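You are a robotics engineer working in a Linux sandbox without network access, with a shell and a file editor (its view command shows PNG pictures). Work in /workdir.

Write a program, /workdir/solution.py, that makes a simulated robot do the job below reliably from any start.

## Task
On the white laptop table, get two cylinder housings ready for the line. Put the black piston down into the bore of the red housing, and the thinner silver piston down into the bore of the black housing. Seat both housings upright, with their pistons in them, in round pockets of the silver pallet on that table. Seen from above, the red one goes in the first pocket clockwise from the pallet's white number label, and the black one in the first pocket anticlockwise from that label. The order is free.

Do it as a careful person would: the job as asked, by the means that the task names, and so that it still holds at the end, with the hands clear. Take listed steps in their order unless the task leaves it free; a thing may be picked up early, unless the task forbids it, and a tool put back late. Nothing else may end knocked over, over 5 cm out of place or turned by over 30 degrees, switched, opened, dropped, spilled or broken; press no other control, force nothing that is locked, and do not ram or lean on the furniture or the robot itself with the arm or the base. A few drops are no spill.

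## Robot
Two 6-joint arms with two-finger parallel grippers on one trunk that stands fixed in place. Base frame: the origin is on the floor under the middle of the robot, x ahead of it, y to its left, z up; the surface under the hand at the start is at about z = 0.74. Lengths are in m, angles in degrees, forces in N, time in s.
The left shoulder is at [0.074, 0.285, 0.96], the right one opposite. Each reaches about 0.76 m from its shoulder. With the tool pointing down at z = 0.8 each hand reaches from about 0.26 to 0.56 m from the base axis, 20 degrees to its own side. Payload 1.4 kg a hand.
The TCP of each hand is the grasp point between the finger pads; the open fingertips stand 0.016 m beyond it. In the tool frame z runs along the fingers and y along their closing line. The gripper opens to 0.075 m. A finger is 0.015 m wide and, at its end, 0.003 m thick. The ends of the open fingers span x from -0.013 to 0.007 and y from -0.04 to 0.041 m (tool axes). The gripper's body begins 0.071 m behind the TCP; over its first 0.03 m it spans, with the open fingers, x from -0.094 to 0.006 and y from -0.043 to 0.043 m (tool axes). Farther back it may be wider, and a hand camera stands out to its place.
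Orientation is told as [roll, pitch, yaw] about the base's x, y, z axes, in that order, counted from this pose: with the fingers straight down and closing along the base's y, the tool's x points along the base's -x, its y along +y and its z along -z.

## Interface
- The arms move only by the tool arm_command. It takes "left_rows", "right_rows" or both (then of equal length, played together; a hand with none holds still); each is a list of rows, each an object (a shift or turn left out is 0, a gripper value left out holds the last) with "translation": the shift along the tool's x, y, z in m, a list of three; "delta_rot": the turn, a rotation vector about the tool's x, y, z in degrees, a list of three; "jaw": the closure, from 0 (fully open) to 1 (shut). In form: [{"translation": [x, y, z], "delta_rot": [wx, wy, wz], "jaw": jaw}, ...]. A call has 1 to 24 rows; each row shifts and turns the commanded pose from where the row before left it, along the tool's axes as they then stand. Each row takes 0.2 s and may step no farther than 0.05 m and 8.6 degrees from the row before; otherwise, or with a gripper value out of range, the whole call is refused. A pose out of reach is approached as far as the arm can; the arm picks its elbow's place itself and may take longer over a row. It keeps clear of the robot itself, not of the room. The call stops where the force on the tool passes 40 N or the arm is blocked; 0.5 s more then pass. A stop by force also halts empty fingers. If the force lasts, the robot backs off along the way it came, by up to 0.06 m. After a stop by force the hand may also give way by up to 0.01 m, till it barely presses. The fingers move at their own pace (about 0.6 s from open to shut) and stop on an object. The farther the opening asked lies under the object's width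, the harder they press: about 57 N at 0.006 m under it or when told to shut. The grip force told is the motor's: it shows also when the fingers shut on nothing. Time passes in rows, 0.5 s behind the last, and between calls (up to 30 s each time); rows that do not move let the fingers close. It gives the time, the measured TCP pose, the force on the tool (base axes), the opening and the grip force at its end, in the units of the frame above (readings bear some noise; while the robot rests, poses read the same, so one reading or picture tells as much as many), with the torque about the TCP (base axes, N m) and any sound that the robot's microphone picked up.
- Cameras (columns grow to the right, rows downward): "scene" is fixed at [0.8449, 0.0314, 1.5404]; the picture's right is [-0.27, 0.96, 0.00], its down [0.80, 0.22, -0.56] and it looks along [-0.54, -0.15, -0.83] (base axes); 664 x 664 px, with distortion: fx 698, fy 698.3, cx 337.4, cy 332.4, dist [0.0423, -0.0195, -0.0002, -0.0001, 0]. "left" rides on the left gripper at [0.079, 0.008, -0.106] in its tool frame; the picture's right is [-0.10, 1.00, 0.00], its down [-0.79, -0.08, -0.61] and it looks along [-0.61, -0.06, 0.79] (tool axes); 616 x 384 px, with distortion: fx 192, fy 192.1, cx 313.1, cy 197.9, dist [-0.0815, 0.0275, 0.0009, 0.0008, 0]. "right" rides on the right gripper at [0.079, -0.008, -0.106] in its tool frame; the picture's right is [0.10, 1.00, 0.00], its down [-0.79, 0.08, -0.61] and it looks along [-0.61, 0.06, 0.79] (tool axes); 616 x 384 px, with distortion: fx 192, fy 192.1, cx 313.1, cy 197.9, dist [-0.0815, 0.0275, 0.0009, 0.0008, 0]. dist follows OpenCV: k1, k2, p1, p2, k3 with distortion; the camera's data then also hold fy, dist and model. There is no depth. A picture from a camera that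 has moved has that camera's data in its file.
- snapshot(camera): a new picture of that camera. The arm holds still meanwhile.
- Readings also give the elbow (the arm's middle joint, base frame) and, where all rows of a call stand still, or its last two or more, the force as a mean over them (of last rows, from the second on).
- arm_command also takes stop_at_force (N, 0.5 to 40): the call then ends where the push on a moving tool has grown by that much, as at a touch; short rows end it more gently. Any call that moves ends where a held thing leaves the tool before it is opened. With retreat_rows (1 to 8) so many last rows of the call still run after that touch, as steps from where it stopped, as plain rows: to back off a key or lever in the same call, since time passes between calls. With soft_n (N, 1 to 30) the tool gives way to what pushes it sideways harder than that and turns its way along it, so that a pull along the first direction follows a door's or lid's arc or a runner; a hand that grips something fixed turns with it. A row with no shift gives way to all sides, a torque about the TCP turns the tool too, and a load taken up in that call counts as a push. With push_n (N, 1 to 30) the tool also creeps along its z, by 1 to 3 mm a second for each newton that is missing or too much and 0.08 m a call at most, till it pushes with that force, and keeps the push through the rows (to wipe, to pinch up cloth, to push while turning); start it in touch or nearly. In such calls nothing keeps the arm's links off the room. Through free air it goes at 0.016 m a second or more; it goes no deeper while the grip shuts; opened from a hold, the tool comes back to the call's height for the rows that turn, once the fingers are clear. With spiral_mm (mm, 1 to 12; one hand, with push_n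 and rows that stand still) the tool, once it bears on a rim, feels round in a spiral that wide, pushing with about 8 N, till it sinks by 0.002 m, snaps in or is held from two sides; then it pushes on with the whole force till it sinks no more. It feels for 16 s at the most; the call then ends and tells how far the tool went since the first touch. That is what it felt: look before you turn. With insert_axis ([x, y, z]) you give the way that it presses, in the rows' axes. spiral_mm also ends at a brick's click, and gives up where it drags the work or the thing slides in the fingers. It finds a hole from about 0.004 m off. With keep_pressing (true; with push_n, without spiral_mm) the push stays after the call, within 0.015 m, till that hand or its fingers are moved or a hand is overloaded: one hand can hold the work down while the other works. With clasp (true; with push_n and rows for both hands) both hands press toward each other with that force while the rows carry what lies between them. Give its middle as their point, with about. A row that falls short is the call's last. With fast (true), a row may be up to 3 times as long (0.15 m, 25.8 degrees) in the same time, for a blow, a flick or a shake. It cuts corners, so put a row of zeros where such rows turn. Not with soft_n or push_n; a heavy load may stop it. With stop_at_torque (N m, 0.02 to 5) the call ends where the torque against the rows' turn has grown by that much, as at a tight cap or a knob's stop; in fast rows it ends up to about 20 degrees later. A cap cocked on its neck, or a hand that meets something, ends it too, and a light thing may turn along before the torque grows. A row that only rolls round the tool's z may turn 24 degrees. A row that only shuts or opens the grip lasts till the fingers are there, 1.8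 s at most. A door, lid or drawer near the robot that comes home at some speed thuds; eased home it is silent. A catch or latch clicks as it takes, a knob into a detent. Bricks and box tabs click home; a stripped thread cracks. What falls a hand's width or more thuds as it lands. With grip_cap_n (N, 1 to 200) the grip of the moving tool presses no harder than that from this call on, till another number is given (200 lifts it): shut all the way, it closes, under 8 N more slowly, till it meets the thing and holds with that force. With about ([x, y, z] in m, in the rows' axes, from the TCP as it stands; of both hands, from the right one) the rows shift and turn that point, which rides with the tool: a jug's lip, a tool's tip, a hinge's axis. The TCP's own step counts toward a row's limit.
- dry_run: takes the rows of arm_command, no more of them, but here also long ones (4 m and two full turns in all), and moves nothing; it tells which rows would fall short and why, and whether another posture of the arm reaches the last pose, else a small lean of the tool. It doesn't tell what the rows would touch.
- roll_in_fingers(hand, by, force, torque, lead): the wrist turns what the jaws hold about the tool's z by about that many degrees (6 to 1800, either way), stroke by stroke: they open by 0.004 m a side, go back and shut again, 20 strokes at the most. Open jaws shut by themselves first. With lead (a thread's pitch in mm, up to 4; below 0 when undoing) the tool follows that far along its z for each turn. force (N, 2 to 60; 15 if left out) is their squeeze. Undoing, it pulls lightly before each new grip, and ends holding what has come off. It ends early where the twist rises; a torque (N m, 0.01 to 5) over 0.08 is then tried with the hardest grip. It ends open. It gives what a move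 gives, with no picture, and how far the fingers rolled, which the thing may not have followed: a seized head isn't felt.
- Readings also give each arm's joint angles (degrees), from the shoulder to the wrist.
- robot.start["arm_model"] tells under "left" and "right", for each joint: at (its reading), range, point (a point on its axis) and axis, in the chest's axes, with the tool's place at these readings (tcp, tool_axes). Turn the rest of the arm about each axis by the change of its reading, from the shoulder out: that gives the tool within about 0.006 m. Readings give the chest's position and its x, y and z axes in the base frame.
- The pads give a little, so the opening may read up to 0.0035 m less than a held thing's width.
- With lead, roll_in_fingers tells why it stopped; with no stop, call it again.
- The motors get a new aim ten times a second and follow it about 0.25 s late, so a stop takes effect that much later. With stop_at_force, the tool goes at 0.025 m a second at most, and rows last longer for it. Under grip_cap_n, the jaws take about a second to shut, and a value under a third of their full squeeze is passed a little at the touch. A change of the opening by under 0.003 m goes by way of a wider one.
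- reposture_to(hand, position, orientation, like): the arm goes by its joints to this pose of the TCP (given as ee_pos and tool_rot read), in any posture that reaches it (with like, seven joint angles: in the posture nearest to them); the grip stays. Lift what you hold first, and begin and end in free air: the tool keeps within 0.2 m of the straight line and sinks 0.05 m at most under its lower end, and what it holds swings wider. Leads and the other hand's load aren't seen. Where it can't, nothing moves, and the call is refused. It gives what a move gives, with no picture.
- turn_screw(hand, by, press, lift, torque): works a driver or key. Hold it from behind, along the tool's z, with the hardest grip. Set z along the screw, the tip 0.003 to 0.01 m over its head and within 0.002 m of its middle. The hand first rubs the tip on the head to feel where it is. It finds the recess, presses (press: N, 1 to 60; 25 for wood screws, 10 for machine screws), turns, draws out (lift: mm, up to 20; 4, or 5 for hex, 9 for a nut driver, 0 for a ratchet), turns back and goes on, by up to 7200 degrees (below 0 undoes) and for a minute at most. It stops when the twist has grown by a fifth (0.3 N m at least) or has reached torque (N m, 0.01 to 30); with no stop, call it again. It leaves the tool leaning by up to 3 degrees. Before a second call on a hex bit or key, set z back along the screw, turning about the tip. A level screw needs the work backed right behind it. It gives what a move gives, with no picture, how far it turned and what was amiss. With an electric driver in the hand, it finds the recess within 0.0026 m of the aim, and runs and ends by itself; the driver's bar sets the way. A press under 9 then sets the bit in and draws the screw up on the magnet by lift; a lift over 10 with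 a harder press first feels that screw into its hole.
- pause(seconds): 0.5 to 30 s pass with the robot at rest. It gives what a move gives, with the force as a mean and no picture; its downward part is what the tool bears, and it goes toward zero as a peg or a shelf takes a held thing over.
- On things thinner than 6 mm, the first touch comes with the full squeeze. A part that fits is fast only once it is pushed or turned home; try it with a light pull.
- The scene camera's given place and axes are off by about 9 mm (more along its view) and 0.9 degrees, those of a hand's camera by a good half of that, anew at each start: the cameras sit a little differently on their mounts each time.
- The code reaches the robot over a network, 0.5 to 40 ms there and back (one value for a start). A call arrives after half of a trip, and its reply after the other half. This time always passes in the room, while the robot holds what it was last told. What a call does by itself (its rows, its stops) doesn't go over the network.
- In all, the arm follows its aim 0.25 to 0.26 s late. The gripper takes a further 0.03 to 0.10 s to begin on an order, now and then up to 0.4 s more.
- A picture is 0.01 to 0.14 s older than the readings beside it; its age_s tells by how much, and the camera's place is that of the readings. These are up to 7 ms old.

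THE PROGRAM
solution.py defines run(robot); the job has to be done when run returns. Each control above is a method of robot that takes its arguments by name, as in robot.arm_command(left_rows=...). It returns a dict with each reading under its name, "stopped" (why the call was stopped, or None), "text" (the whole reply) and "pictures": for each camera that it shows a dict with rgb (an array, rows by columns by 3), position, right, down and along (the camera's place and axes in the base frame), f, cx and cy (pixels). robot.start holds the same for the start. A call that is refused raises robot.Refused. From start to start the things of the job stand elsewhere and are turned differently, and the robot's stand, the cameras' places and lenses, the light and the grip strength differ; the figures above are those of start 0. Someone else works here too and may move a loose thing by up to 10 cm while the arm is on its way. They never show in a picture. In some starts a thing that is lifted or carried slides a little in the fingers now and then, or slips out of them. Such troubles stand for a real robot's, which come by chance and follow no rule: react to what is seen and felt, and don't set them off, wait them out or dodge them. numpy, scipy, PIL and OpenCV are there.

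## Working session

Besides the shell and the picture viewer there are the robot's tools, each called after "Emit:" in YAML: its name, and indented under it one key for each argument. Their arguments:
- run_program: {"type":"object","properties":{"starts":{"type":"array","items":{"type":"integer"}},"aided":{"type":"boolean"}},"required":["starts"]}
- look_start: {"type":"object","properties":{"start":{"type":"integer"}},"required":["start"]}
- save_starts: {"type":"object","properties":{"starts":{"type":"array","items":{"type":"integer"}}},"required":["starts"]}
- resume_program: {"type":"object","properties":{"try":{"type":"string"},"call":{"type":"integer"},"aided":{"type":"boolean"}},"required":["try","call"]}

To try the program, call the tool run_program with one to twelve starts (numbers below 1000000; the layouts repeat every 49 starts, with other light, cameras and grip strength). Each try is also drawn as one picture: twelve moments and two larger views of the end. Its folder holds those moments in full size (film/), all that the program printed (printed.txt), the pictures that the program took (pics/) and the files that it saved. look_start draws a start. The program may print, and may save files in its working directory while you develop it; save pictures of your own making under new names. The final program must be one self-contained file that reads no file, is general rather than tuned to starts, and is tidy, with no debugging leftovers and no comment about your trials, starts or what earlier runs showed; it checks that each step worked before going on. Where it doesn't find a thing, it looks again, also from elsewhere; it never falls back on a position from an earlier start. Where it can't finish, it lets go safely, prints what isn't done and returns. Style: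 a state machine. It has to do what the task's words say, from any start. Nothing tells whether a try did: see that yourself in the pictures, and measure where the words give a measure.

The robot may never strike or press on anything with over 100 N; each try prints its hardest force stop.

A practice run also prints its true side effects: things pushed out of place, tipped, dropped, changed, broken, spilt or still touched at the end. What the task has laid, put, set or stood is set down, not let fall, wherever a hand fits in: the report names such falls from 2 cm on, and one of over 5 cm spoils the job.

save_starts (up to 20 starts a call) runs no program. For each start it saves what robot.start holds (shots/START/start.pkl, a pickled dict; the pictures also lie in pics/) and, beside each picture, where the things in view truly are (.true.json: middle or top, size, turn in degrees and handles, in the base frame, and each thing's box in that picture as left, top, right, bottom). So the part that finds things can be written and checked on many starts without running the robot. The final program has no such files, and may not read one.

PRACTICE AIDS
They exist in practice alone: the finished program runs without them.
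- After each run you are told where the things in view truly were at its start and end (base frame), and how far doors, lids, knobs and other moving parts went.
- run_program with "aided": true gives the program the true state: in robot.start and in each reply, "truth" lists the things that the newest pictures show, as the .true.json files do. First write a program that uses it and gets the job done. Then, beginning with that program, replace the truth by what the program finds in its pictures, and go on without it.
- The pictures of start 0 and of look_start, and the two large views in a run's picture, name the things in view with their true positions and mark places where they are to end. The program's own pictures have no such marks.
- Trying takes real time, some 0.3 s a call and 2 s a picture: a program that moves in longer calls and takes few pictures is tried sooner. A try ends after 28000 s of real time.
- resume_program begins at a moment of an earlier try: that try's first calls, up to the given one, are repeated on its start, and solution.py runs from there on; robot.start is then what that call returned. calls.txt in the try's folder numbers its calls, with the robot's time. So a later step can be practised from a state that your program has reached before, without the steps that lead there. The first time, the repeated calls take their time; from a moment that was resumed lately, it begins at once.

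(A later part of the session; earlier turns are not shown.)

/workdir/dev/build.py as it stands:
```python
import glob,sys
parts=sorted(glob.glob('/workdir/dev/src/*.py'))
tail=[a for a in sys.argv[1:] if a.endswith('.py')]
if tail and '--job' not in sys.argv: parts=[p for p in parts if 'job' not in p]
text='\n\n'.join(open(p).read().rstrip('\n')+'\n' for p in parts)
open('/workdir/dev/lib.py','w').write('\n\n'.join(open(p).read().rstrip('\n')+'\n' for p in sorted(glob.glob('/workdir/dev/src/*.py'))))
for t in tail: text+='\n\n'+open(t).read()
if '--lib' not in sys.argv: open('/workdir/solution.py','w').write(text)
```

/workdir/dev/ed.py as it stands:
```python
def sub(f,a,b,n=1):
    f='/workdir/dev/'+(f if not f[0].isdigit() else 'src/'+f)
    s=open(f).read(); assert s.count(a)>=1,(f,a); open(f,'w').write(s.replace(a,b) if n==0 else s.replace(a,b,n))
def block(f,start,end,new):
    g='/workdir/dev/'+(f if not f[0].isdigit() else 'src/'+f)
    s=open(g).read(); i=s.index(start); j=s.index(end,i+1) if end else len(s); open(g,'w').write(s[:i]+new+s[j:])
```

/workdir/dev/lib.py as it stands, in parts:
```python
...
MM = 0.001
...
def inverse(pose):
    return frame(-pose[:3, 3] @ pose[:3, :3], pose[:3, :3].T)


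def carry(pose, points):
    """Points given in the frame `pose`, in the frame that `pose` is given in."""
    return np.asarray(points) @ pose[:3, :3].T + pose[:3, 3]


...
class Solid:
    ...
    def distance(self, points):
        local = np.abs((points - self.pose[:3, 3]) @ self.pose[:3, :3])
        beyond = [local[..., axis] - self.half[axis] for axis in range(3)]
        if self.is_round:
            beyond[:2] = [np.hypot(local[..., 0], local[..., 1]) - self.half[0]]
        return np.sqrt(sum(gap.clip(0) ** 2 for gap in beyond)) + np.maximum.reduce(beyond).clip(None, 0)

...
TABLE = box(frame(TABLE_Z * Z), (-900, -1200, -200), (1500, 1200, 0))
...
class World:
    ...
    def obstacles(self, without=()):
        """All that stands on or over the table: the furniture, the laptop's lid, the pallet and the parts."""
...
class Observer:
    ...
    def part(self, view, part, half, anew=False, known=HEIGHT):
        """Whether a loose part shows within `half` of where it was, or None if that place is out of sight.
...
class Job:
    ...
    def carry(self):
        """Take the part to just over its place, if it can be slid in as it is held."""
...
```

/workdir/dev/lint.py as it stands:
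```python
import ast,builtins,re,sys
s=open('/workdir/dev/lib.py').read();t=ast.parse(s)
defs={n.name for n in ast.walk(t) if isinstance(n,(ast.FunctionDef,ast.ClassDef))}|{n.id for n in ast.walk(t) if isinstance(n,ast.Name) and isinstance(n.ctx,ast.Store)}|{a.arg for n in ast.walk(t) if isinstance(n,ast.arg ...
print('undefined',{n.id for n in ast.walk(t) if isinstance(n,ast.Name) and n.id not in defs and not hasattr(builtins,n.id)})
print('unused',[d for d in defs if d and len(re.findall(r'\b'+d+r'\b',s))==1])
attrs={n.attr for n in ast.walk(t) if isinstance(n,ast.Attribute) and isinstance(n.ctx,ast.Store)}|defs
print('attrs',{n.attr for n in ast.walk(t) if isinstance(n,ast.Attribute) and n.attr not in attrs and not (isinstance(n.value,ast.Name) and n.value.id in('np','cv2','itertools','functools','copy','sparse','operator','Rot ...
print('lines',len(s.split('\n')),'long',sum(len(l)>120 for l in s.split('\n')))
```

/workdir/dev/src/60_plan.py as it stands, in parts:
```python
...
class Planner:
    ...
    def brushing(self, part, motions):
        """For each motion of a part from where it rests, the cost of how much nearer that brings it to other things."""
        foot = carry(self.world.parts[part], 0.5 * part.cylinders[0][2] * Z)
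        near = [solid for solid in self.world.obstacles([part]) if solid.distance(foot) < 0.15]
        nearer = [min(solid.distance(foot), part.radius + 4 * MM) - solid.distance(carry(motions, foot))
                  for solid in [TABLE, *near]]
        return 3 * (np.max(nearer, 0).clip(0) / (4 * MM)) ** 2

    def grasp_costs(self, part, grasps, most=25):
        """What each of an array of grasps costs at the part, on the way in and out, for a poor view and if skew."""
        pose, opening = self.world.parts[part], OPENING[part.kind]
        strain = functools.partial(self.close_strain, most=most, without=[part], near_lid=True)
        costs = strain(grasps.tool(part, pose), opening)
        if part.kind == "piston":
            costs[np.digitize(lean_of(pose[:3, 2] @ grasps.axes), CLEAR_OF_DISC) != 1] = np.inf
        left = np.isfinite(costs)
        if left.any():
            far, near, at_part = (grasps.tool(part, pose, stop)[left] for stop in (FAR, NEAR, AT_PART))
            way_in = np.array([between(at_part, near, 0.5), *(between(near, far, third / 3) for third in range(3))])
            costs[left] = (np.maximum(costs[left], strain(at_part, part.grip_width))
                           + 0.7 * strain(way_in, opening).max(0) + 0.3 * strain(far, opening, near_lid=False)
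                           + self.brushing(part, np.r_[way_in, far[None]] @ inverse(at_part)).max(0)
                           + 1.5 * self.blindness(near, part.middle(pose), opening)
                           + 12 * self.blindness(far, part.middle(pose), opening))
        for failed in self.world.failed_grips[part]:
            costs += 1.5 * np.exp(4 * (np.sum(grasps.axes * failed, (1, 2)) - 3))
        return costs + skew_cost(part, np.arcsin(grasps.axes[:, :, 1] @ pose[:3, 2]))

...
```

```bash
cd /workdir/dev; cat src/70_job.py
```

```text
# ---------------------------------------------------------------- the job

JOB = (RED_HOUSING, BLACK_HOUSING, BLACK_PISTON, SILVER_PISTON)
PARKED = np.array([30, -25, 95, 70, 0, 0]) * DEG
# The distance, lean and roll of each look at the pallet.
CALIBRATION_LOOKS = ((0.27, 0, 0), (0.21, 25, 30), (0.17, 5, -20), (0.24, 35, -30), (0.2, -10, 40), (0.3, 15, 0))
# Places in the cell's frame; the views of them together cover the table.
LOOKOUTS = np.array([(110, 80), (-20, -70), (-130, -90), (300, 40), (120, 300), (310, 260), (260, -200),
                     (-120, 330)]) * MM
SEEK = {FAR: 25 * MM, NEAR: 8 * MM, AT_PART: 4 * MM}                 # how far around a part is sought from each stop
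HOVER = np.array([0, 20 * MM, 0])
# Where a part's foot is when it has landed well: least and most ahead, most above.
LANDED = {"housing": (-16 * MM, 0, 6.5 * MM), "piston": (-11 * MM, -1 * MM, 2.5 * MM)}
IN_BORE = -4 * MM                                                    # how far a piston's foot must sink from there
AT_FAR_WALL = {1: 2 * MM, -1: -1.5 * MM}                             # how far ahead it then reads, going out or in
INSPECTIONS = ((20, 0), (40, 0), (20, 45), (20, -45))                # lean, and bearing aside
IN_PLANE = (SWING, WRIST_YAW, ROLL)                                  # the joints that rest during a slide
LID_TIPPED, LID_TOLERANCE = 78 * DEG, 4 * DEG                        # tipped so, the laptop's lid overhangs no part
VISITS_A_PART = {"choose": 24, "search": 36, "examine": 10, "grip": 8, "recover": 8, None: 16}
MOST_STATES = 600
TROUBLES = (Interrupted, ValueError, cv2.error)                      # a move cut short, or a fit that breaks down


class Job:
    """The state machine: each state is a method that returns the next state, or None at the end."""

    def __init__(self, robot):
        self.robot, self.world = robot, World()
        self.arms = [Arm(robot, side) for side in ("right", "left")]
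        self.scene_pose = None
        self.part = self.grasp = self.hold = self.step = None
        self.visits, self.outlooks = Counter(), Counter()
        self.examined, self.confirmed, self.given_up = {}, set(), set()
        self.way_out = []
        self.margin = 20 * MM
        self.tried_at = None                        # where the pallet stood when the held part failed to go in
        self.lid_home = self.lid_goal = None        # the angles at which the laptop's lid was found and is wished

    def run(self):
        state = self.survey
        for _ in range(MOST_STATES):
            name = state.__name__
            self.visits[name, self.part] += 1
            too_often = self.visits[name, self.part] > VISITS_A_PART.get(name, VISITS_A_PART[None])
            if too_often and self.part not in self.given_up:
                state = self.give_up
            try:
                state = state()
            except TROUBLES as reason:
                print(f"{name}: {reason}")
                state = self.recover
            if state is None:
                break
        self.finish()

    # ------------------------------------------------------------ means that the states share

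    @property
    def planner(self):
        return Planner(self.arm, self.world)

    @property
    def observer(self):
        return Observer(self.arm, self.world)

    @property
    def load(self):
        return np.zeros((0, 4)) if self.hold is None else load_spheres(self.part, self.hold)

    @property
    def held(self):
        return [] if self.hold is None else [(self.part, self.arm.tool @ self.hold)]

    @property
    def detour(self):
        """What it costs to set the part down for a new grip; more with each time."""
        return DETOUR_COST * (1 + self.visits["put_aside", self.part])

    @property
    def progress(self):
        """How far ahead of and above its hole the held part's foot is."""
        return self.step.progress((self.arm.tool @ self.hold)[:3, 3], self.planner.entry(self.part))

    def has_part(self):
        return -4.5 * MM < self.arm.width - self.part.grip_width < 3 * MM

    @property
    def well_known(self):
        """Whether this arm has examined the part where it now stands."""
        return self.examined.get(self.part) is self.arm

    @property
    def lid_to_swing(self):
        """Whether the laptop's lid is not as it is wished, and there are tries left."""
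        amiss = self.lid_goal is not None and abs(self.world.laptop.angle - self.lid_goal) > LID_TOLERANCE
        return amiss and self.visits["sight_lid", self.part] < 6

    def go(self, goal):
        """Travel to a posture round all that is in the way; if the arm is stopped, the way out leads a little back."""
        arm = self.arm
        postures = self.planner.way(goal, self.margin if arm.calibrated else 45 * MM, self.load)
        if postures is None:
            arm.stopped_at.append(goal)
            raise Interrupted("no clear way")
        try:
            arm.travel(postures, 0.6)
        except Interrupted:
            reached = length(postures - arm.joints).argmin()
            self.way_out = [tool_pose(arm.base, posture) for posture in postures[:reached][::-1][:2]]
            raise

    def go_to_see(self, place, distance, lean, roll=0.0, side=0.0):
        """Take the hand's camera to where it sees a place; whether there is such a posture."""
        margin = self.margin if self.arm.calibrated else 45 * MM
        posture = self.planner.viewpoint(place, distance, lean, roll, side, margin, self.load)
        if posture is not None:
            self.go(posture)
        return posture is not None

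    def withdraw(self):
        """Take the hand back out the way it came in."""
        while self.way_out:
            self.arm.move(self.way_out.pop(0), 0.4)

    def back_off(self):
        """Withdraw the hand, and move it a little up, or up and in toward the shoulder, if it is more at ease there."""
        arm = self.arm
        self.withdraw()
        inward, up = np.array([(0, 0), (0, 20), (12, 20), (25, 20), (25, 0)]).T * MM
        tools = shifted(arm.tool, np.outer(up, Z) - np.outer(inward, heading(arm.joints[SWING])))
        costs = self.planner.strain(solve_joints(arm.base, tools), arm.width, (self.margin,) * 2, load=self.load)
        arm.move(tools[np.argmin(costs + 40 * inward)], in_air=False)
        arm.anchor()

    def park(self):
        self.go(parked(self.arm) + self.arm.offsets[:6])

    def change_to(self, arm):
        if arm is not self.arm:
            self.park()
            self.arm = arm

    def change_to_nearer(self, place):
        usable = [arm for arm in self.arms if arm is self.arm or (arm.calibrated and self.hold is None)]
        self.change_to(min(usable, key=lambda arm: length(place - arm.base) + 0.1 * (arm is not self.arm)))

    def scene_view(self):
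        picture = self.robot.snapshot(camera="scene")["pictures"]["scene"]
        return View(picture, camera_pose(picture) if self.scene_pose is None else self.scene_pose)

    def next_outlook(self, thing, place):
        """One more view in which to seek a thing, each time from somewhere else.

        With it come the middle and half the size of the square to search, and the least merit of a find.
        """
        rounds, number = divmod(self.outlooks[thing], 3 + len(LOOKOUTS))
        self.outlooks[thing] += 1
        if number == 2 or (number < 2 and place is None):
            self.park()
            return self.scene_view(), carry(self.world.cell, Cell.work_middle), 0.45, POSSIBLE
        if number > 2:
            place = carry(self.world.cell, [*LOOKOUTS[number - 3], 0.01])
        if number > 0:
            self.change_to_nearer(place)
            self.go_to_see(place, 0.22, (10 + 15 * rounds) * DEG)
        return self.arm.look().without(self.held), place, 0.14, LIKELY if rounds else SURE

    def slide_tool(self, step):
        """The tool's pose for a step of the slide, but not so deep that the fingertips enter the hole."""
        ahead, up, share = step
        deepest = max(finger_height(self.hold) - 2 * MM, 7.5 * MM)
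        return self.step.tool(self.hold, self.planner.entry(self.part), (ahead, max(up, -deepest), share))

    def press(self, steps, pace):
        """Play steps of the slide; the progress that it has then made."""
        self.arm.travel([self.arm.posture(self.slide_tool(step)) for step in steps], pace, IN_PLANE, in_air=False)
        return self.progress

    def leave(self, state):
        """Lift the held part well clear of its hole before going on to a state."""
        self.arm.rise(max(30 * MM - self.progress[1], 5 * MM))
        return state

    def note_loose(self, pose):
        """Note that the part has left the hand, and where it is."""
        self.world.parts[self.part], self.hold = pose, None
        self.confirmed.clear()

    def note_placed(self):
        """Note that the part should now be in its place, which is still to be seen."""
        self.note_loose(self.world.seat(self.part))
        self.world.placed.add(self.part)

    # ------------------------------------------------------------ the states

    def survey(self):
        """Draw both arms back, then find the furniture, the pallet and the parts in the scene camera's picture."""
        for arm in self.arms:
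            arm.travel([parked(arm)], 0.8, in_air=False)
            arm.anchor()
        view = self.scene_view()
        fit = search_cell(view)
        if fit.support < 0.28:
            return self.survey
        middle = fit.pose @ frame(Cell.work_middle)
        self.world.cell = levelled(middle, TABLE_Z) @ frame(-Cell.work_middle)
        self.scene_pose = view.pose = levelled(middle, TABLE_Z) @ inverse(middle) @ view.pose
        centre = carry(self.world.cell, Cell.work_middle)
        fit = search_pallet(view, centre, 0.4)
        if fit.support > PALLET_SUPPORT:
            self.world.move_pallet(fit.pose)
        for part in PARTS:
            discover(view, self.world, part, centre, 0.4, POSSIBLE)
        return self.choose

    def choose(self):
        """Take up the next part that can be taken: the housings first, the farther pocket before the nearer."""
        world = self.world
        if world.pallet is None:
            return self.find_pallet
        waiting = [part for part in JOB if part not in world.placed | self.given_up
                   and (part.kind == "housing" or world.housing_for[part] in world.placed)]
        waiting.sort(key=lambda part: (part.kind, -length(world.seat(part)[:2, 3] - self.arm.base[:2])))
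        unchecked = [part for part in JOB[::-1] if part in world.placed - self.confirmed - self.given_up
                     and world.housing_for.get(part, part) in world.placed]
        if not waiting and not unchecked:
            self.part, self.lid_goal = None, self.lid_home
        if self.lid_to_swing:
            return self.sight_lid
        if not waiting:
            self.part = unchecked[0] if unchecked else None
            return self.inspect if unchecked else None
        for part in waiting:
            self.part = part
            state = self.plan_grasp() if part in world.parts else self.search
            if state:
                break
        return (state or self.search) if self.arm.calibrated else self.calibrate

    def plan_grasp(self):
        """Plan the grasp, with the other arm if that does much better; the state that follows, if there is one."""
        world, part = self.world, self.part
        other, = (arm for arm in self.arms if arm is not self.arm)
        by_lid = self.lid_goal is None and world.lid_zone().distance(world.parts[part][:3, 3]) < 40 * MM
        bent_too = self.well_known and not by_lid
        self.grasp = self.planner.grasp(part, self.detour, bent_too)
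        if self.grasp.cost > 4:
            grasp = Planner(other, world).grasp(part, self.detour, bent_too and self.grasp.cost == np.inf)
            if grasp.cost + 2 < self.grasp.cost:
                self.change_to(other)
                self.grasp = grasp
        lying = part.kind == "housing" and abs(world.parts[part][2, 2]) < 0.7
        end_in_doubt = lying and part not in world.ends_told and self.visits["examine", part] < 4
        if end_in_doubt or (self.grasp.cost > HARD_GRASP and not self.well_known):
            return self.examine
        if by_lid and (self.grasp.cost > RISKY_GRASP or len(world.failed_grips[part]) > 1):
            return self.tip_lid
        return self.approach if np.isfinite(self.grasp.cost) else None

    def calibrate(self):
        """Learn how the camera sits on the hand from the fingers, and the joints' offsets from views of the pallet."""
        arm, pallet, mounted, looks = self.arm, self.world.pallet, False, 0
        arm.set_opening(FULL_OPEN)
        for distance, lean, roll in CALIBRATION_LOOKS:
            if not self.go_to_see(pallet[:3, 3], distance, lean * DEG, roll * DEG):
                continue
            view = arm.look()
            mounted = mounted or arm.find_mount(view)
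            fit = search_pallet(view.without(self.world.on_pallet().items()), pallet[:3, 3], 0.06)
            if mounted and fit.support > PALLET_SUPPORT:
                arm.correct(view, fit, pallet, WHOLE_POSE, PALLET_NOISE)
                looks += 1
            if looks == 3:
                arm.keep_calibration()
                return self.choose
        self.outlooks[Pallet] = 2
        return self.find_pallet

    def find_pallet(self):
        """Look once more for the pallet, which is not where it was thought to be."""
        pallet = self.world.pallet
        self.outlooks[Pallet] = max(self.outlooks[Pallet], 1)
        view, centre, half, _ = self.next_outlook(Pallet, None if pallet is None else pallet[:3, 3])
        fit = search_pallet(view, centre, half)
        if fit.support < PALLET_SUPPORT:
            return self.find_pallet
        self.world.move_pallet(fit.pose)
        self.outlooks[Pallet] = 0
        if self.hold is None:
            return self.choose
        return self.carry if self.visits["find_pallet", self.part] % 3 else self.put_aside

    def search(self):
        """Look once more for a part that is not where it was thought to be."""
        self.examined.pop(self.part, None)
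        if self.outlooks[self.part] == 3 + len(LOOKOUTS):
            if self.lid_goal is None and self.arm.calibrated:
                return self.tip_lid
            self.world.false_finds[self.part].clear()
        pose = self.world.parts.get(self.part)
        view, centre, half, least = self.next_outlook(self.part, None if pose is None else self.part.middle(pose))
        return self.choose if discover(view, self.world, self.part, centre, half, least) else self.search

    def missed(self):
        """Note that the part is not where it was thought to be, and draw back to search for it."""
        self.world.false_finds[self.part].append(self.part.middle(self.world.parts[self.part]))
        self.withdraw()
        return self.search

    def failed(self):
        """Note that the grasp has failed and draw back to examine the part; if it keeps failing, to search anew."""
        failures = self.world.failed_grips[self.part]
        failures.append(self.grasp.axes)
        self.withdraw()
        return self.examine if len(failures) % 4 else self.missed()

    def examine(self):
        """Look at a part that is hard to take, and at what stands round it; at a lying one, along its axis."""
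        part, pose = self.part, self.world.parts[self.part]
        middle, lying = part.middle(pose), abs(pose[2, 2]) < 0.7
        along = (bearing(pose[:3, 2]) - bearing(middle - self.arm.base) + 90 * DEG) % np.pi - 90 * DEG
        lean = min(28 + 7 * self.visits["examine", part], 50) if lying else 10
        self.go_to_see(middle, 0.18, lean * DEG, side=lying * along)
        view = self.arm.look()
        if not self.observer.part(view, part, SEEK[FAR], anew=True):
            return self.missed()
        self.observer.neighbours(view, part)
        self.observer.laptop(view)
        self.examined[part] = self.arm
        return self.choose

    def approach(self):
        """Bring the open fingers round the part, looking at it again from each stop."""
        arm, part, parts = self.arm, self.part, self.world.parts
        planned = parts[part]
        arm.set_opening(OPENING[part.kind])
        self.go(arm.posture(self.grasp.tool(part, planned, FAR)))
        for stop, half in SEEK.items():
            if stop != FAR:
                self.way_out = [self.grasp.tool(part, parts[part], earlier) for earlier in reversed(range(stop))]
                arm.move(self.grasp.tool(part, parts[part], stop))
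            view = arm.look()
            seen = self.observer.part(view, part, half, stop == FAR, PLACE if self.well_known else HEIGHT)
            if seen is False and stop == FAR and not self.well_known:
                return self.missed()
            trusted = self.well_known and self.visits["examine", part] >= 3
            if not (seen or trusted or (seen is None and stop != FAR)):
                return self.failed()
            if stop == FAR:
                self.observer.neighbours(view, part)
                if not self.planner.still_suits(self.grasp, part, planned):
                    self.examined.pop(part, None)
                    return self.choose
                arm.home_in(self.grasp.tool(part, parts[part], FAR), (4 if self.well_known else 8) * MM)
        arm.home_in(self.grasp.tool(part, parts[part]), 2.5 * MM)
        return self.grip

    def grip(self):
        """Close the fingers; their opening tells whether they have the part."""
        arm, part = self.arm, self.part
        self.examined.pop(part, None)
        self.world.handled.add(part)
        arm.set_opening(0)
        if not self.has_part():
            arm.set_opening(OPENING[part.kind])
            return self.failed()
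        self.hold = squared_up(part, inverse(arm.tool) @ self.world.parts.pop(part))
        self.outlooks[part], self.tried_at = 0, None
        return self.lift

    def lift(self):
        self.withdraw()
        self.hold = self.observer.hold(self.arm.look(), self.part, self.hold)
        return self.carry

    def carry(self):
        """Take the part to just over its place, if it can be slid in as it is held."""
        if not self.has_part():
            return self.recover
        self.step = self.planner.onward(self.part, self.hold, self.detour)
        if not isinstance(self.step, Slide):
            return self.put_aside
        self.go(self.arm.posture(self.slide_tool(SLIDES[self.part.kind][0] + HOVER)))
        return self.align

    def align(self):
        """Come down to the start of the slide, looking at the held part and at its hole in the same pictures."""
        arm, part, first = self.arm, self.part, SLIDES[self.part.kind][0]
        for step in (first + HOVER, first):
            before = self.slide_tool(step)
            arm.home_in(before, 4 * MM)
            if not self.has_part():
                return self.recover
            view = arm.look()
            self.hold = self.observer.hold(view, part, self.hold)
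            if not self.observer.pallet(view, self.held):
                return self.leave(self.find_pallet)
            if self.tried_at is not None and length(self.world.pallet[:3, 3] - self.tried_at) > 6 * MM:
                return self.leave(self.put_aside)       # held as it is, the part pushes the pallet along
            if part.kind == "piston" and not self.observer.housing(view, self.world.housing_for[part], self.held):
                self.world.placed.discard(self.world.housing_for[part])
                return self.leave(self.put_aside)
            change = twist_between(before, self.slide_tool(step))
            if length(change[:3]) > 10 * MM or length(change[3:]) > 7 * DEG:
                return self.leave(self.carry)
        arm.home_in(self.slide_tool(first), 3 * MM)
        arm.nudge(self.hold[:3, 3], self.planner.entry(part), heading(self.step.plane + 90 * DEG))
        return self.land

    def land(self):
        """Lower the tilted part till it bears on the near rim of its hole."""
        least, most, highest = LANDED[self.part.kind]
        for deeper in (0, 3 * MM, 6 * MM):
            ahead, above = self.press([SLIDES[self.part.kind][1] - [0, deeper, 0]], 0.1)
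            if above < highest:
                return self.slide if least < ahead < most or above < highest - 3.5 * MM else self.leave(self.align)
        return self.leave(self.align)

    def slide(self):
        """Slide the part into its hole and set it straight; a piston must then have sunk into the bore."""
        part = self.part
        *_, middle, far_wall, home = SLIDES[part.kind]
        inside = IN_BORE + np.clip(self.progress[1], -3 * MM, 0)
        for farther in np.outer([0, 4 * MM, 8 * MM], X):
            ahead, above = self.press([far_wall + farther] if farther.any() else [middle, far_wall], 0.06)
            if above < inside or ahead > AT_FAR_WALL[np.sign(self.step.tilt)]:
                break
        _, at_home = self.press([home + farther], 0.2)
        sunk = min(above, at_home) < inside and at_home < inside + 1.5 * MM
        if not self.has_part():
            return self.recover
        if part.kind == "piston" and not sunk:
            self.tried_at = self.world.pallet[:3, 3]
            return self.leave(self.align if self.visits["slide", part] % 3 else self.put_aside)
        return self.release

    def release(self):
        """Let go of the part in its hole and lift the hand off it."""
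        arm, opening = self.arm, RELEASE[self.part.kind]
        arm.set_opening(opening)
        self.note_placed()
        for _ in range(3):
            if self.part.kind == "piston" and arm.width < opening - 0.3 * MM:
                arm.set_opening(arm.width - MM)     # the fingertips are in the bore and would lift the housing
                arm.rise(6 * MM)
                arm.set_opening(opening)
        arm.rise(35 * MM)
        return self.inspect

    def inspect(self):
        """Look at the part's pocket: the housing must be down in it, and the piston down in the housing."""
        world, part = self.world, self.part
        housing = world.housing_for.get(part, part)
        seating, piston_down = 0, part == housing
        for lean, side in INSPECTIONS:
            self.go_to_see(carry(world.seat(housing), 0.5 * housing.height * Z), 0.15, lean * DEG, side=side * DEG)
            view = self.arm.look()
            if not self.observer.pallet(view):
                return self.find_pallet
            score, elsewhere = self.observer.seating(view, housing)
            seating += score
            facing = right_way_up(view, housing, world.seat(housing))
            if part == housing and score > 0 and facing is not None and facing[2, 2] < 0:
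                seating, elsewhere = -1, facing
            if seating > 0.25 and self.observer.housing(view, housing):
                piston_down = piston_down or self.observer.piston_seated(view, part)
                if piston_down:
                    self.confirmed |= {part, housing}
                    return self.choose
            if seating < -0.7:
                break
        astray = part if seating > 0.25 else housing
        print(f"the {astray} is not seated")
        world.placed.discard(astray)
        if astray != part:
            world.parts.pop(part, None)
        if astray == housing and elsewhere is not None:
            world.parts[housing] = elsewhere
            return self.choose
        self.part = astray
        return self.search

    def put_aside(self):
        """Set the held part down on the table, where it can be gripped anew."""
        arm, part = self.arm, self.part
        down = self.planner.set_down(part, self.hold)
        if down is None:
            raise Interrupted("no room on the table")
        tool = down.pose @ inverse(self.hold)
        self.go(arm.posture(shifted(tool, 40 * MM * Z)))
        arm.move(shifted(tool, 20 * MM * Z))
        arm.move(shifted(tool, -5 * MM * Z), 0.12, in_air=False)
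        axis = Z if tilt_of(down.pose) < 45 * DEG else down.pose[:3, 2]
        arm.set_opening(OPENING[part.kind])
        self.note_loose(part.resting(part.middle(down.pose), axis, TABLE_Z))
        arm.rise(35 * MM)
        return self.choose

    def tip_lid(self):
        """For a part that the laptop's lid shields or may hide: have the lid tipped forward, if it can be put back."""
        self.change_to_nearer(self.world.screen_at(0.12))
        angle = self.world.laptop.angle
        both_ways = self.planner.stroke(angle, LID_TIPPED) and self.planner.stroke(LID_TIPPED, angle)
        self.lid_goal = LID_TIPPED if both_ways else angle
        self.outlooks[self.part] = 0
        self.world.failed_grips.clear()
        self.examined.clear()
        return self.choose

    def sight_lid(self):
        """Look at the laptop's screen, to learn whether the lid stands as is wished."""
        self.change_to_nearer(self.world.screen_at(0.12))
        for along, lean in ((0.12, 50), (0.06, 40), (0.18, 45)):
            self.go_to_see(self.world.screen_at(along), 0.26, lean * DEG)
            if self.observer.lid(self.arm.look()):
                self.lid_home = self.lid_home or self.world.laptop.angle
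                return self.swing_lid if self.lid_to_swing else self.choose
        return self.choose

    def swing_lid(self):
        """Put the open fingers astride the top of the laptop's lid and swing it, as far as the arm's readings say."""
        arm, cell, start, goal = self.arm, self.world.cell, self.world.laptop.angle, self.lid_goal
        stroke, way = self.planner.stroke(start, goal), np.sign(goal - start)
        if stroke is None:
            return self.choose
        aim = start - way * LID_PLAY
        arm.set_opening(FULL_OPEN)
        self.go(arm.posture(stroke.tool(cell, aim, STAND_OFFS[FAR])))
        try:
            arm.move(stroke.tool(cell, aim))
            for _ in range(4):
                missing = goal - stroke.angle(cell, arm.tool)
                if way * missing < DEG:
                    break
                aims = np.linspace(aim, aim + missing, int(abs(missing) / (3 * DEG)) + 2)
                arm.travel([arm.posture(stroke.tool(cell, aim)) for aim in aims[1:]], 0.2, in_air=False)
                aim = aims[-1]
        finally:
            reached = start + way * max(way * (stroke.angle(cell, arm.tool) - start), 0)
            self.world.laptop = Laptop(reached)
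            self.way_out = [stroke.tool(cell, reached - way * LID_PLAY, clear) for clear in (0, STAND_OFFS[FAR])]
        self.withdraw()
        return self.sight_lid

    def recover(self):
        """After a move that ended early: see whether the part is still held, draw back and keep farther off things."""
        arm, part = self.arm, self.part
        if self.world.cell is None:
            return self.survey
        with contextlib.suppress(Interrupted):
            arm.anchor()
        if self.hold is not None and not self.has_part():
            print(f"the {part} has slipped out")
            place = part.middle(arm.tool @ self.hold)
            if length((place - self.world.seat(part)[:3, 3])[:2]) < 20 * MM:
                self.note_placed()
            else:
                self.note_loose(part.resting(place, Z, self.world.floor_at(place) or TABLE_Z))
            self.back_off()
            return self.inspect if part in self.world.placed else self.search
        if self.hold is None and self.way_out and part in JOB:
            arm.set_opening(max(OPENING[part.kind], arm.width))
        self.margin = min(self.margin + 5 * MM, 35 * MM)
        self.back_off()
        return self.choose if self.hold is None else self.carry

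    def give_up(self):
        """Leave the part, on the table if it is in the hand, and go on with the others."""
        self.given_up.add(self.part)
        if self.world.pallet is None or self.part is None:
            return None
        return self.choose if self.hold is None else self.put_aside

    def finish(self):
        """Let go of what is still held, draw the arm back and say what is not done."""
        for action in [self.put_aside] * (self.hold is not None) + [self.park] * (self.world.cell is not None):
            try:
                action()
            except TROUBLES as reason:
                print(f"{action.__name__}: {reason}")
        for part in JOB:
            if part not in self.world.placed:
                print(f"Not done: the {part} is not in its place.")
        if self.lid_home and abs(self.world.laptop.angle - self.lid_home) > LID_TOLERANCE:
            print("Not done: the laptop's lid is not back as it was.")
        if self.world.placed.issuperset(JOB):
            print("Done: both housings are in their pockets, each with its piston.")


def parked(arm):
    return PARKED * [np.sign(arm.shoulder[1]), 1, 1, 1, 1, 1]


def run(robot):
    Job(robot).run()
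```

```bash
cd /workdir/dev; cat src/00_head.py; cat /tmp/v.py
```

```text
"""Put two pistons into their cylinder housings and seat the housings in the pallet.

Lengths are in metres and angles in radians. Poses are 4 x 4 matrices in the base frame.
"""
import contextlib
import copy
import functools
import itertools
import operator
from collections import Counter, defaultdict
from dataclasses import dataclass, replace

import cv2
import numpy as np
from scipy import sparse
from scipy.linalg import block_diag
from scipy.sparse.csgraph import dijkstra
from scipy.spatial.transform import Rotation

DEG = np.pi / 180
MM = 0.001
X, Y, Z = np.eye(3)
TABLE_Z = 0.74


# ---------------------------------------------------------------- geometry

def turn(vector):
    """Rotation matrix of a rotation vector, or of each of a list of them."""
    return Rotation.from_rotvec(np.array(vector, float)).as_matrix()


def turn_of(rotation):
    """Rotation vector of a rotation matrix."""
    return cv2.Rodrigues(np.ascontiguousarray(rotation))[0].ravel()


def frame(origin=(0, 0, 0), rotation=np.eye(3)):
    """A pose, or an array of them."""
    pose = np.zeros(np.broadcast_shapes(np.shape(origin)[:-1], np.shape(rotation)[:-2]) + (4, 4))
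    pose[..., :3, :3], pose[..., :3, 3], pose[..., 3, 3] = rotation, origin, 1
    return pose


def inverse(pose):
    return frame(-pose[:3, 3] @ pose[:3, :3], pose[:3, :3].T)


def carry(pose, points):
    """Points given in the frame `pose`, in the frame that `pose` is given in."""
    return np.asarray(points) @ pose[:3, :3].T + pose[:3, 3]


def shifted(pose, shift):
    return frame(pose[..., :3, 3] + shift, pose[..., :3, :3])


def twisted(pose, twist):
    """The pose shifted by twist[:3] and turned about its own origin by twist[3:]."""
    return frame(pose[..., :3, 3] + twist[..., :3], turn(twist[..., 3:]) @ pose[..., :3, :3])


def twist_between(start, end):
    return np.r_[end[:3, 3] - start[:3, 3], turn_of(end[:3, :3] @ start[:3, :3].T)]


def between(start, end, share):
    """The pose at a share of the straight way from one pose to another, or an array of such poses."""
    turning = Rotation.from_matrix(end[..., :3, :3] @ start[..., :3, :3].swapaxes(-1, -2)).as_rotvec()
    return twisted(start, share * np.concatenate([(end - start)[..., :3, 3], turning], -1))


def length(vectors):
    return np.linalg.norm(vectors, axis=-1)


def unit(vectors):
    return vectors / np.maximum(length(vectors), 1e-12)[..., None]


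def heading(angle):
    return np.stack([np.cos(angle), np.sin(angle), 0 * angle], -1)


def angle_between(a, b):
    return np.arccos(np.clip(np.sum(unit(a) * unit(b), -1), -1, 1))


def bearing(vector):
    return np.arctan2(vector[..., 1], vector[..., 0])


def levelled(pose, z):
    """The level pose at height z that has this pose's place and heading."""
    return frame([*pose[:2, 3], z], turn(bearing(pose[:2, 0]) * Z))


def upright_to(axis):
    """The shortest rotation that takes z to an axis."""
    return turn(heading(bearing(axis) + 90 * DEG) * angle_between(Z, axis))


def tilt_of(pose):
    return angle_between(pose[:3, 2], Z)


def grid(*axes):
    return np.stack(np.meshgrid(*axes, indexing="ij"), -1).reshape(-1, len(axes))


def span(half, step):
    count = int(round(half / step))
    return np.arange(-count, count + 1) * step
from pl import *
for s in map(int,sys.argv[1:]):
    W=world_of(s);R=Fake(s);A=Arm(R,'right');o=f'{s:2d}';t0=time.time()
    base=A.base;order=sorted((RED_HOUSING,BLACK_HOUSING),key=lambda p:-length((W.seat(p)[:3,3]-base)[:2]))+[BLACK_PISTON,SILVER_PISTON]
    for p in order:
        P=Planner(A,W);g=P.grasp(p,6,False)
        b=0
        if np.isfinite(g.cost):
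            T=[g.tool(p,W.parts[p],k) for k in range(3)];b=P.brushing(p,np.array([between(T[2],T[1],.5),T[1],T[0]])@inverse(T[2])).max()
        o+=f" |{p.colour[0]}{p.kind[0]} {g.cost:.1f}"+(f" b{b:.1f}" if b>.05 else '')
        W.parts[p]=W.seat(p)
    print(o,f'{time.time()-t0:.0f}s',flush=True)
```

```bash
cd /workdir/dev; cat > /tmp/e.py <<'EOF'
from ed import *
sub('60_plan.py','''solid.distance(carry(motions, foot))
''','''solid.distance(moved)
''')
sub('60_plan.py','''        near = [solid for solid in self.world.obstacles([part]) if solid.distance(foot) < 0.15]
        nearer = [min(solid.distance(foot), part.radius + 4 * MM) - solid.distance(moved)
                  for solid in [TABLE, *near]]
''','''        moved = motions[..., :3, :3] @ foot + motions[..., :3, 3]
        near = [solid for solid in self.world.obstacles([part]) if solid.distance(foot) < 0.15]
        nearer = [min(solid.distance(foot), part.radius + 4 * MM) - solid.distance(moved) for solid in [TABLE, *near]]
''')
sub('60_plan.py','@ inverse(at_part)).max(0)','@ np.linalg.inv(at_part)).max(0)')
EOF
PYTHONPATH=.:$PYTHONPATH python /tmp/e.py; python build.py --lib; python lint.py; time PYTHONPATH=.:$PYTHONPATH python /tmp/v.py $(seq 0 48)
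```

```text
undefined set()
unused ['__str__']
attrs {'pop', 'normal', 'snapshot', 'tolist', 'clip', 'reshape', 'items', 'suppress', 'swapaxes', 'uniform', 'mean', 'flat', 'choice', 'add', 'solve', 'intersection', 'reduce', 'astype', 'get', 'arm_command', 'argmax', 'as_rotvec', 'any', 'T', 'argmin', 'default_rng', 'sort', 'max', 'Refused', 'inv', 'lstsq', 'discard', 'as_euler', 'svd', 'append', 'issuperset', 'ravel', 'as_matrix', 'reposture_to', 'norm', 'min', 'sum', '__name__'}
lines 2402 long 0
 0 |bh 1.0 |rh 0.8 |bp 0.0 |sp 0.0 11s
 1 |rh 1.1 |bh 1.1 |bp 0.0 |sp 0.0 6s
 2 |rh 1.2 |bh 0.8 |bp 0.0 |sp 0.1 8s
 3 |rh 1.5 |bh 0.9 |bp 1.7 |sp 0.0 7s
 4 |bh 0.8 |rh 2.4 |bp 1.0 |sp 0.0 6s
 5 |bh 0.8 |rh 0.9 |bp 0.3 |sp inf 6s
 6 |bh 1.3 |rh 1.2 |bp 0.1 |sp 0.4 13s
 7 |bh 2.6 |rh 2.5 |bp 0.1 |sp 3.9 26s
 8 |bh 1.3 |rh 1.0 |bp 3.0 |sp 4.8 7s
 9 |rh 1.0 |bh 1.8 |bp 0.0 |sp 1.2 7s
10 |rh 0.9 |bh 0.9 |bp 0.1 |sp 0.0 6s
11 |rh 1.8 |bh 1.5 |bp 3.2 |sp 0.0 5s
12 |rh 1.0 |bh 3.5 |bp 0.0 |sp 0.0 13s
13 |bh 0.9 |rh 1.2 |bp 0.0 |sp 0.0 5s
14 |rh 1.8 |bh 0.9 |bp 0.0 |sp 0.0 5s
15 |rh 2.5 |bh 7.6 |bp 3.9 |sp 1.1 21s
16 |rh 1.2 |bh 0.8 |bp 0.0 |sp 0.0 7s
17 |bh 0.9 |rh 0.8 |bp 0.0 |sp 21.3 12s
18 |bh 0.9 |rh 1.2 |bp 0.0 |sp 0.0 5s
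19 |bh 1.5 |rh 1.2 |bp 1.2 |sp 0.4 4s
20 |rh 1.5 |bh 1.0 |bp 0.0 |sp 0.1 6s
21 |bh 1.2 |rh 1.3 |bp 0.2 |sp 0.0 8s
22 |rh 0.8 |bh 0.9 |bp 0.1 |sp 0.1 9s
23 |bh 1.2 |rh 0.9 |bp 0.2 |sp 0.2 7s
24 |bh 1.2 |rh 0.9 |bp 6.7 |sp 0.0 6s
25 |bh 1.4 |rh 0.8 |bp 0.1 |sp 0.7 11s
26 |rh 1.2 |bh 0.8 |bp 0.1 |sp 0.0 10s
27 |bh 1.0 |rh 1.4 |bp 0.0 |sp 0.0 8s
28 |bh 0.9 |rh 0.9 |bp 0.0 |sp 0.0 6s
29 |bh 1.5 |rh 1.6 |bp 0.1 |sp 1.0 6s
30 |bh 2.0 |rh 1.3 |bp 0.1 |sp 1.0 12s
31 |bh 5.2 |rh 1.3 |bp 12.7 |sp 1.3 20s
32 |bh 0.9 |rh 1.8 |bp 0.1 |sp 0.0 7s
33 |bh 1.2 |rh 1.0 |bp 0.1 |sp 0.1 9s
34 |rh 1.2 |bh 0.8 |bp 0.0 |sp 0.0 8s
35 |rh 0.9 |bh 0.9 |bp 0.0 |sp 0.0 7s
36 |bh 0.8 |rh 1.5 |bp 0.2 |sp 0.0 5s
37 |rh 1.4 |bh 0.9 |bp 0.2 |sp 0.0 8s
38 |rh inf |bh inf |bp inf |sp inf 1s
39 |rh 0.9 |bh 0.8 |bp 0.0 |sp 0.0 7s
40 |rh 1.5 |bh 0.9 |bp 0.0 |sp 0.0 5s
41 |rh 1.2 |bh 0.8 |bp 0.3 |sp 0.0 6s
42 |bh 2.1 |rh 1.6 |bp 7.0 |sp 21.0 11s
43 |rh 1.2 |bh 0.8 |bp 0.1 |sp inf 6s
44 |bh 2.1 |rh 1.3 |bp 0.1 |sp 2.1 19s
45 |bh 0.9 |rh 0.8 |bp 0.0 |sp 0.0 9s
46 |rh 1.3 |bh 0.9 |bp 0.3 |sp inf 6s
47 |rh 1.5 |bh 0.9 |bp 0.2 |sp inf 7s
48 |bh 1.0 |rh 2.2 |bp 4.9 |sp 0.0 6s
real	7m3.849s
user	7m2.031s
sys	0m1.421s
```

```bash
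cd /workdir/dev; cp -r src bak/src_035; python build.py dbg.py --job
```

```text
(no output)
```

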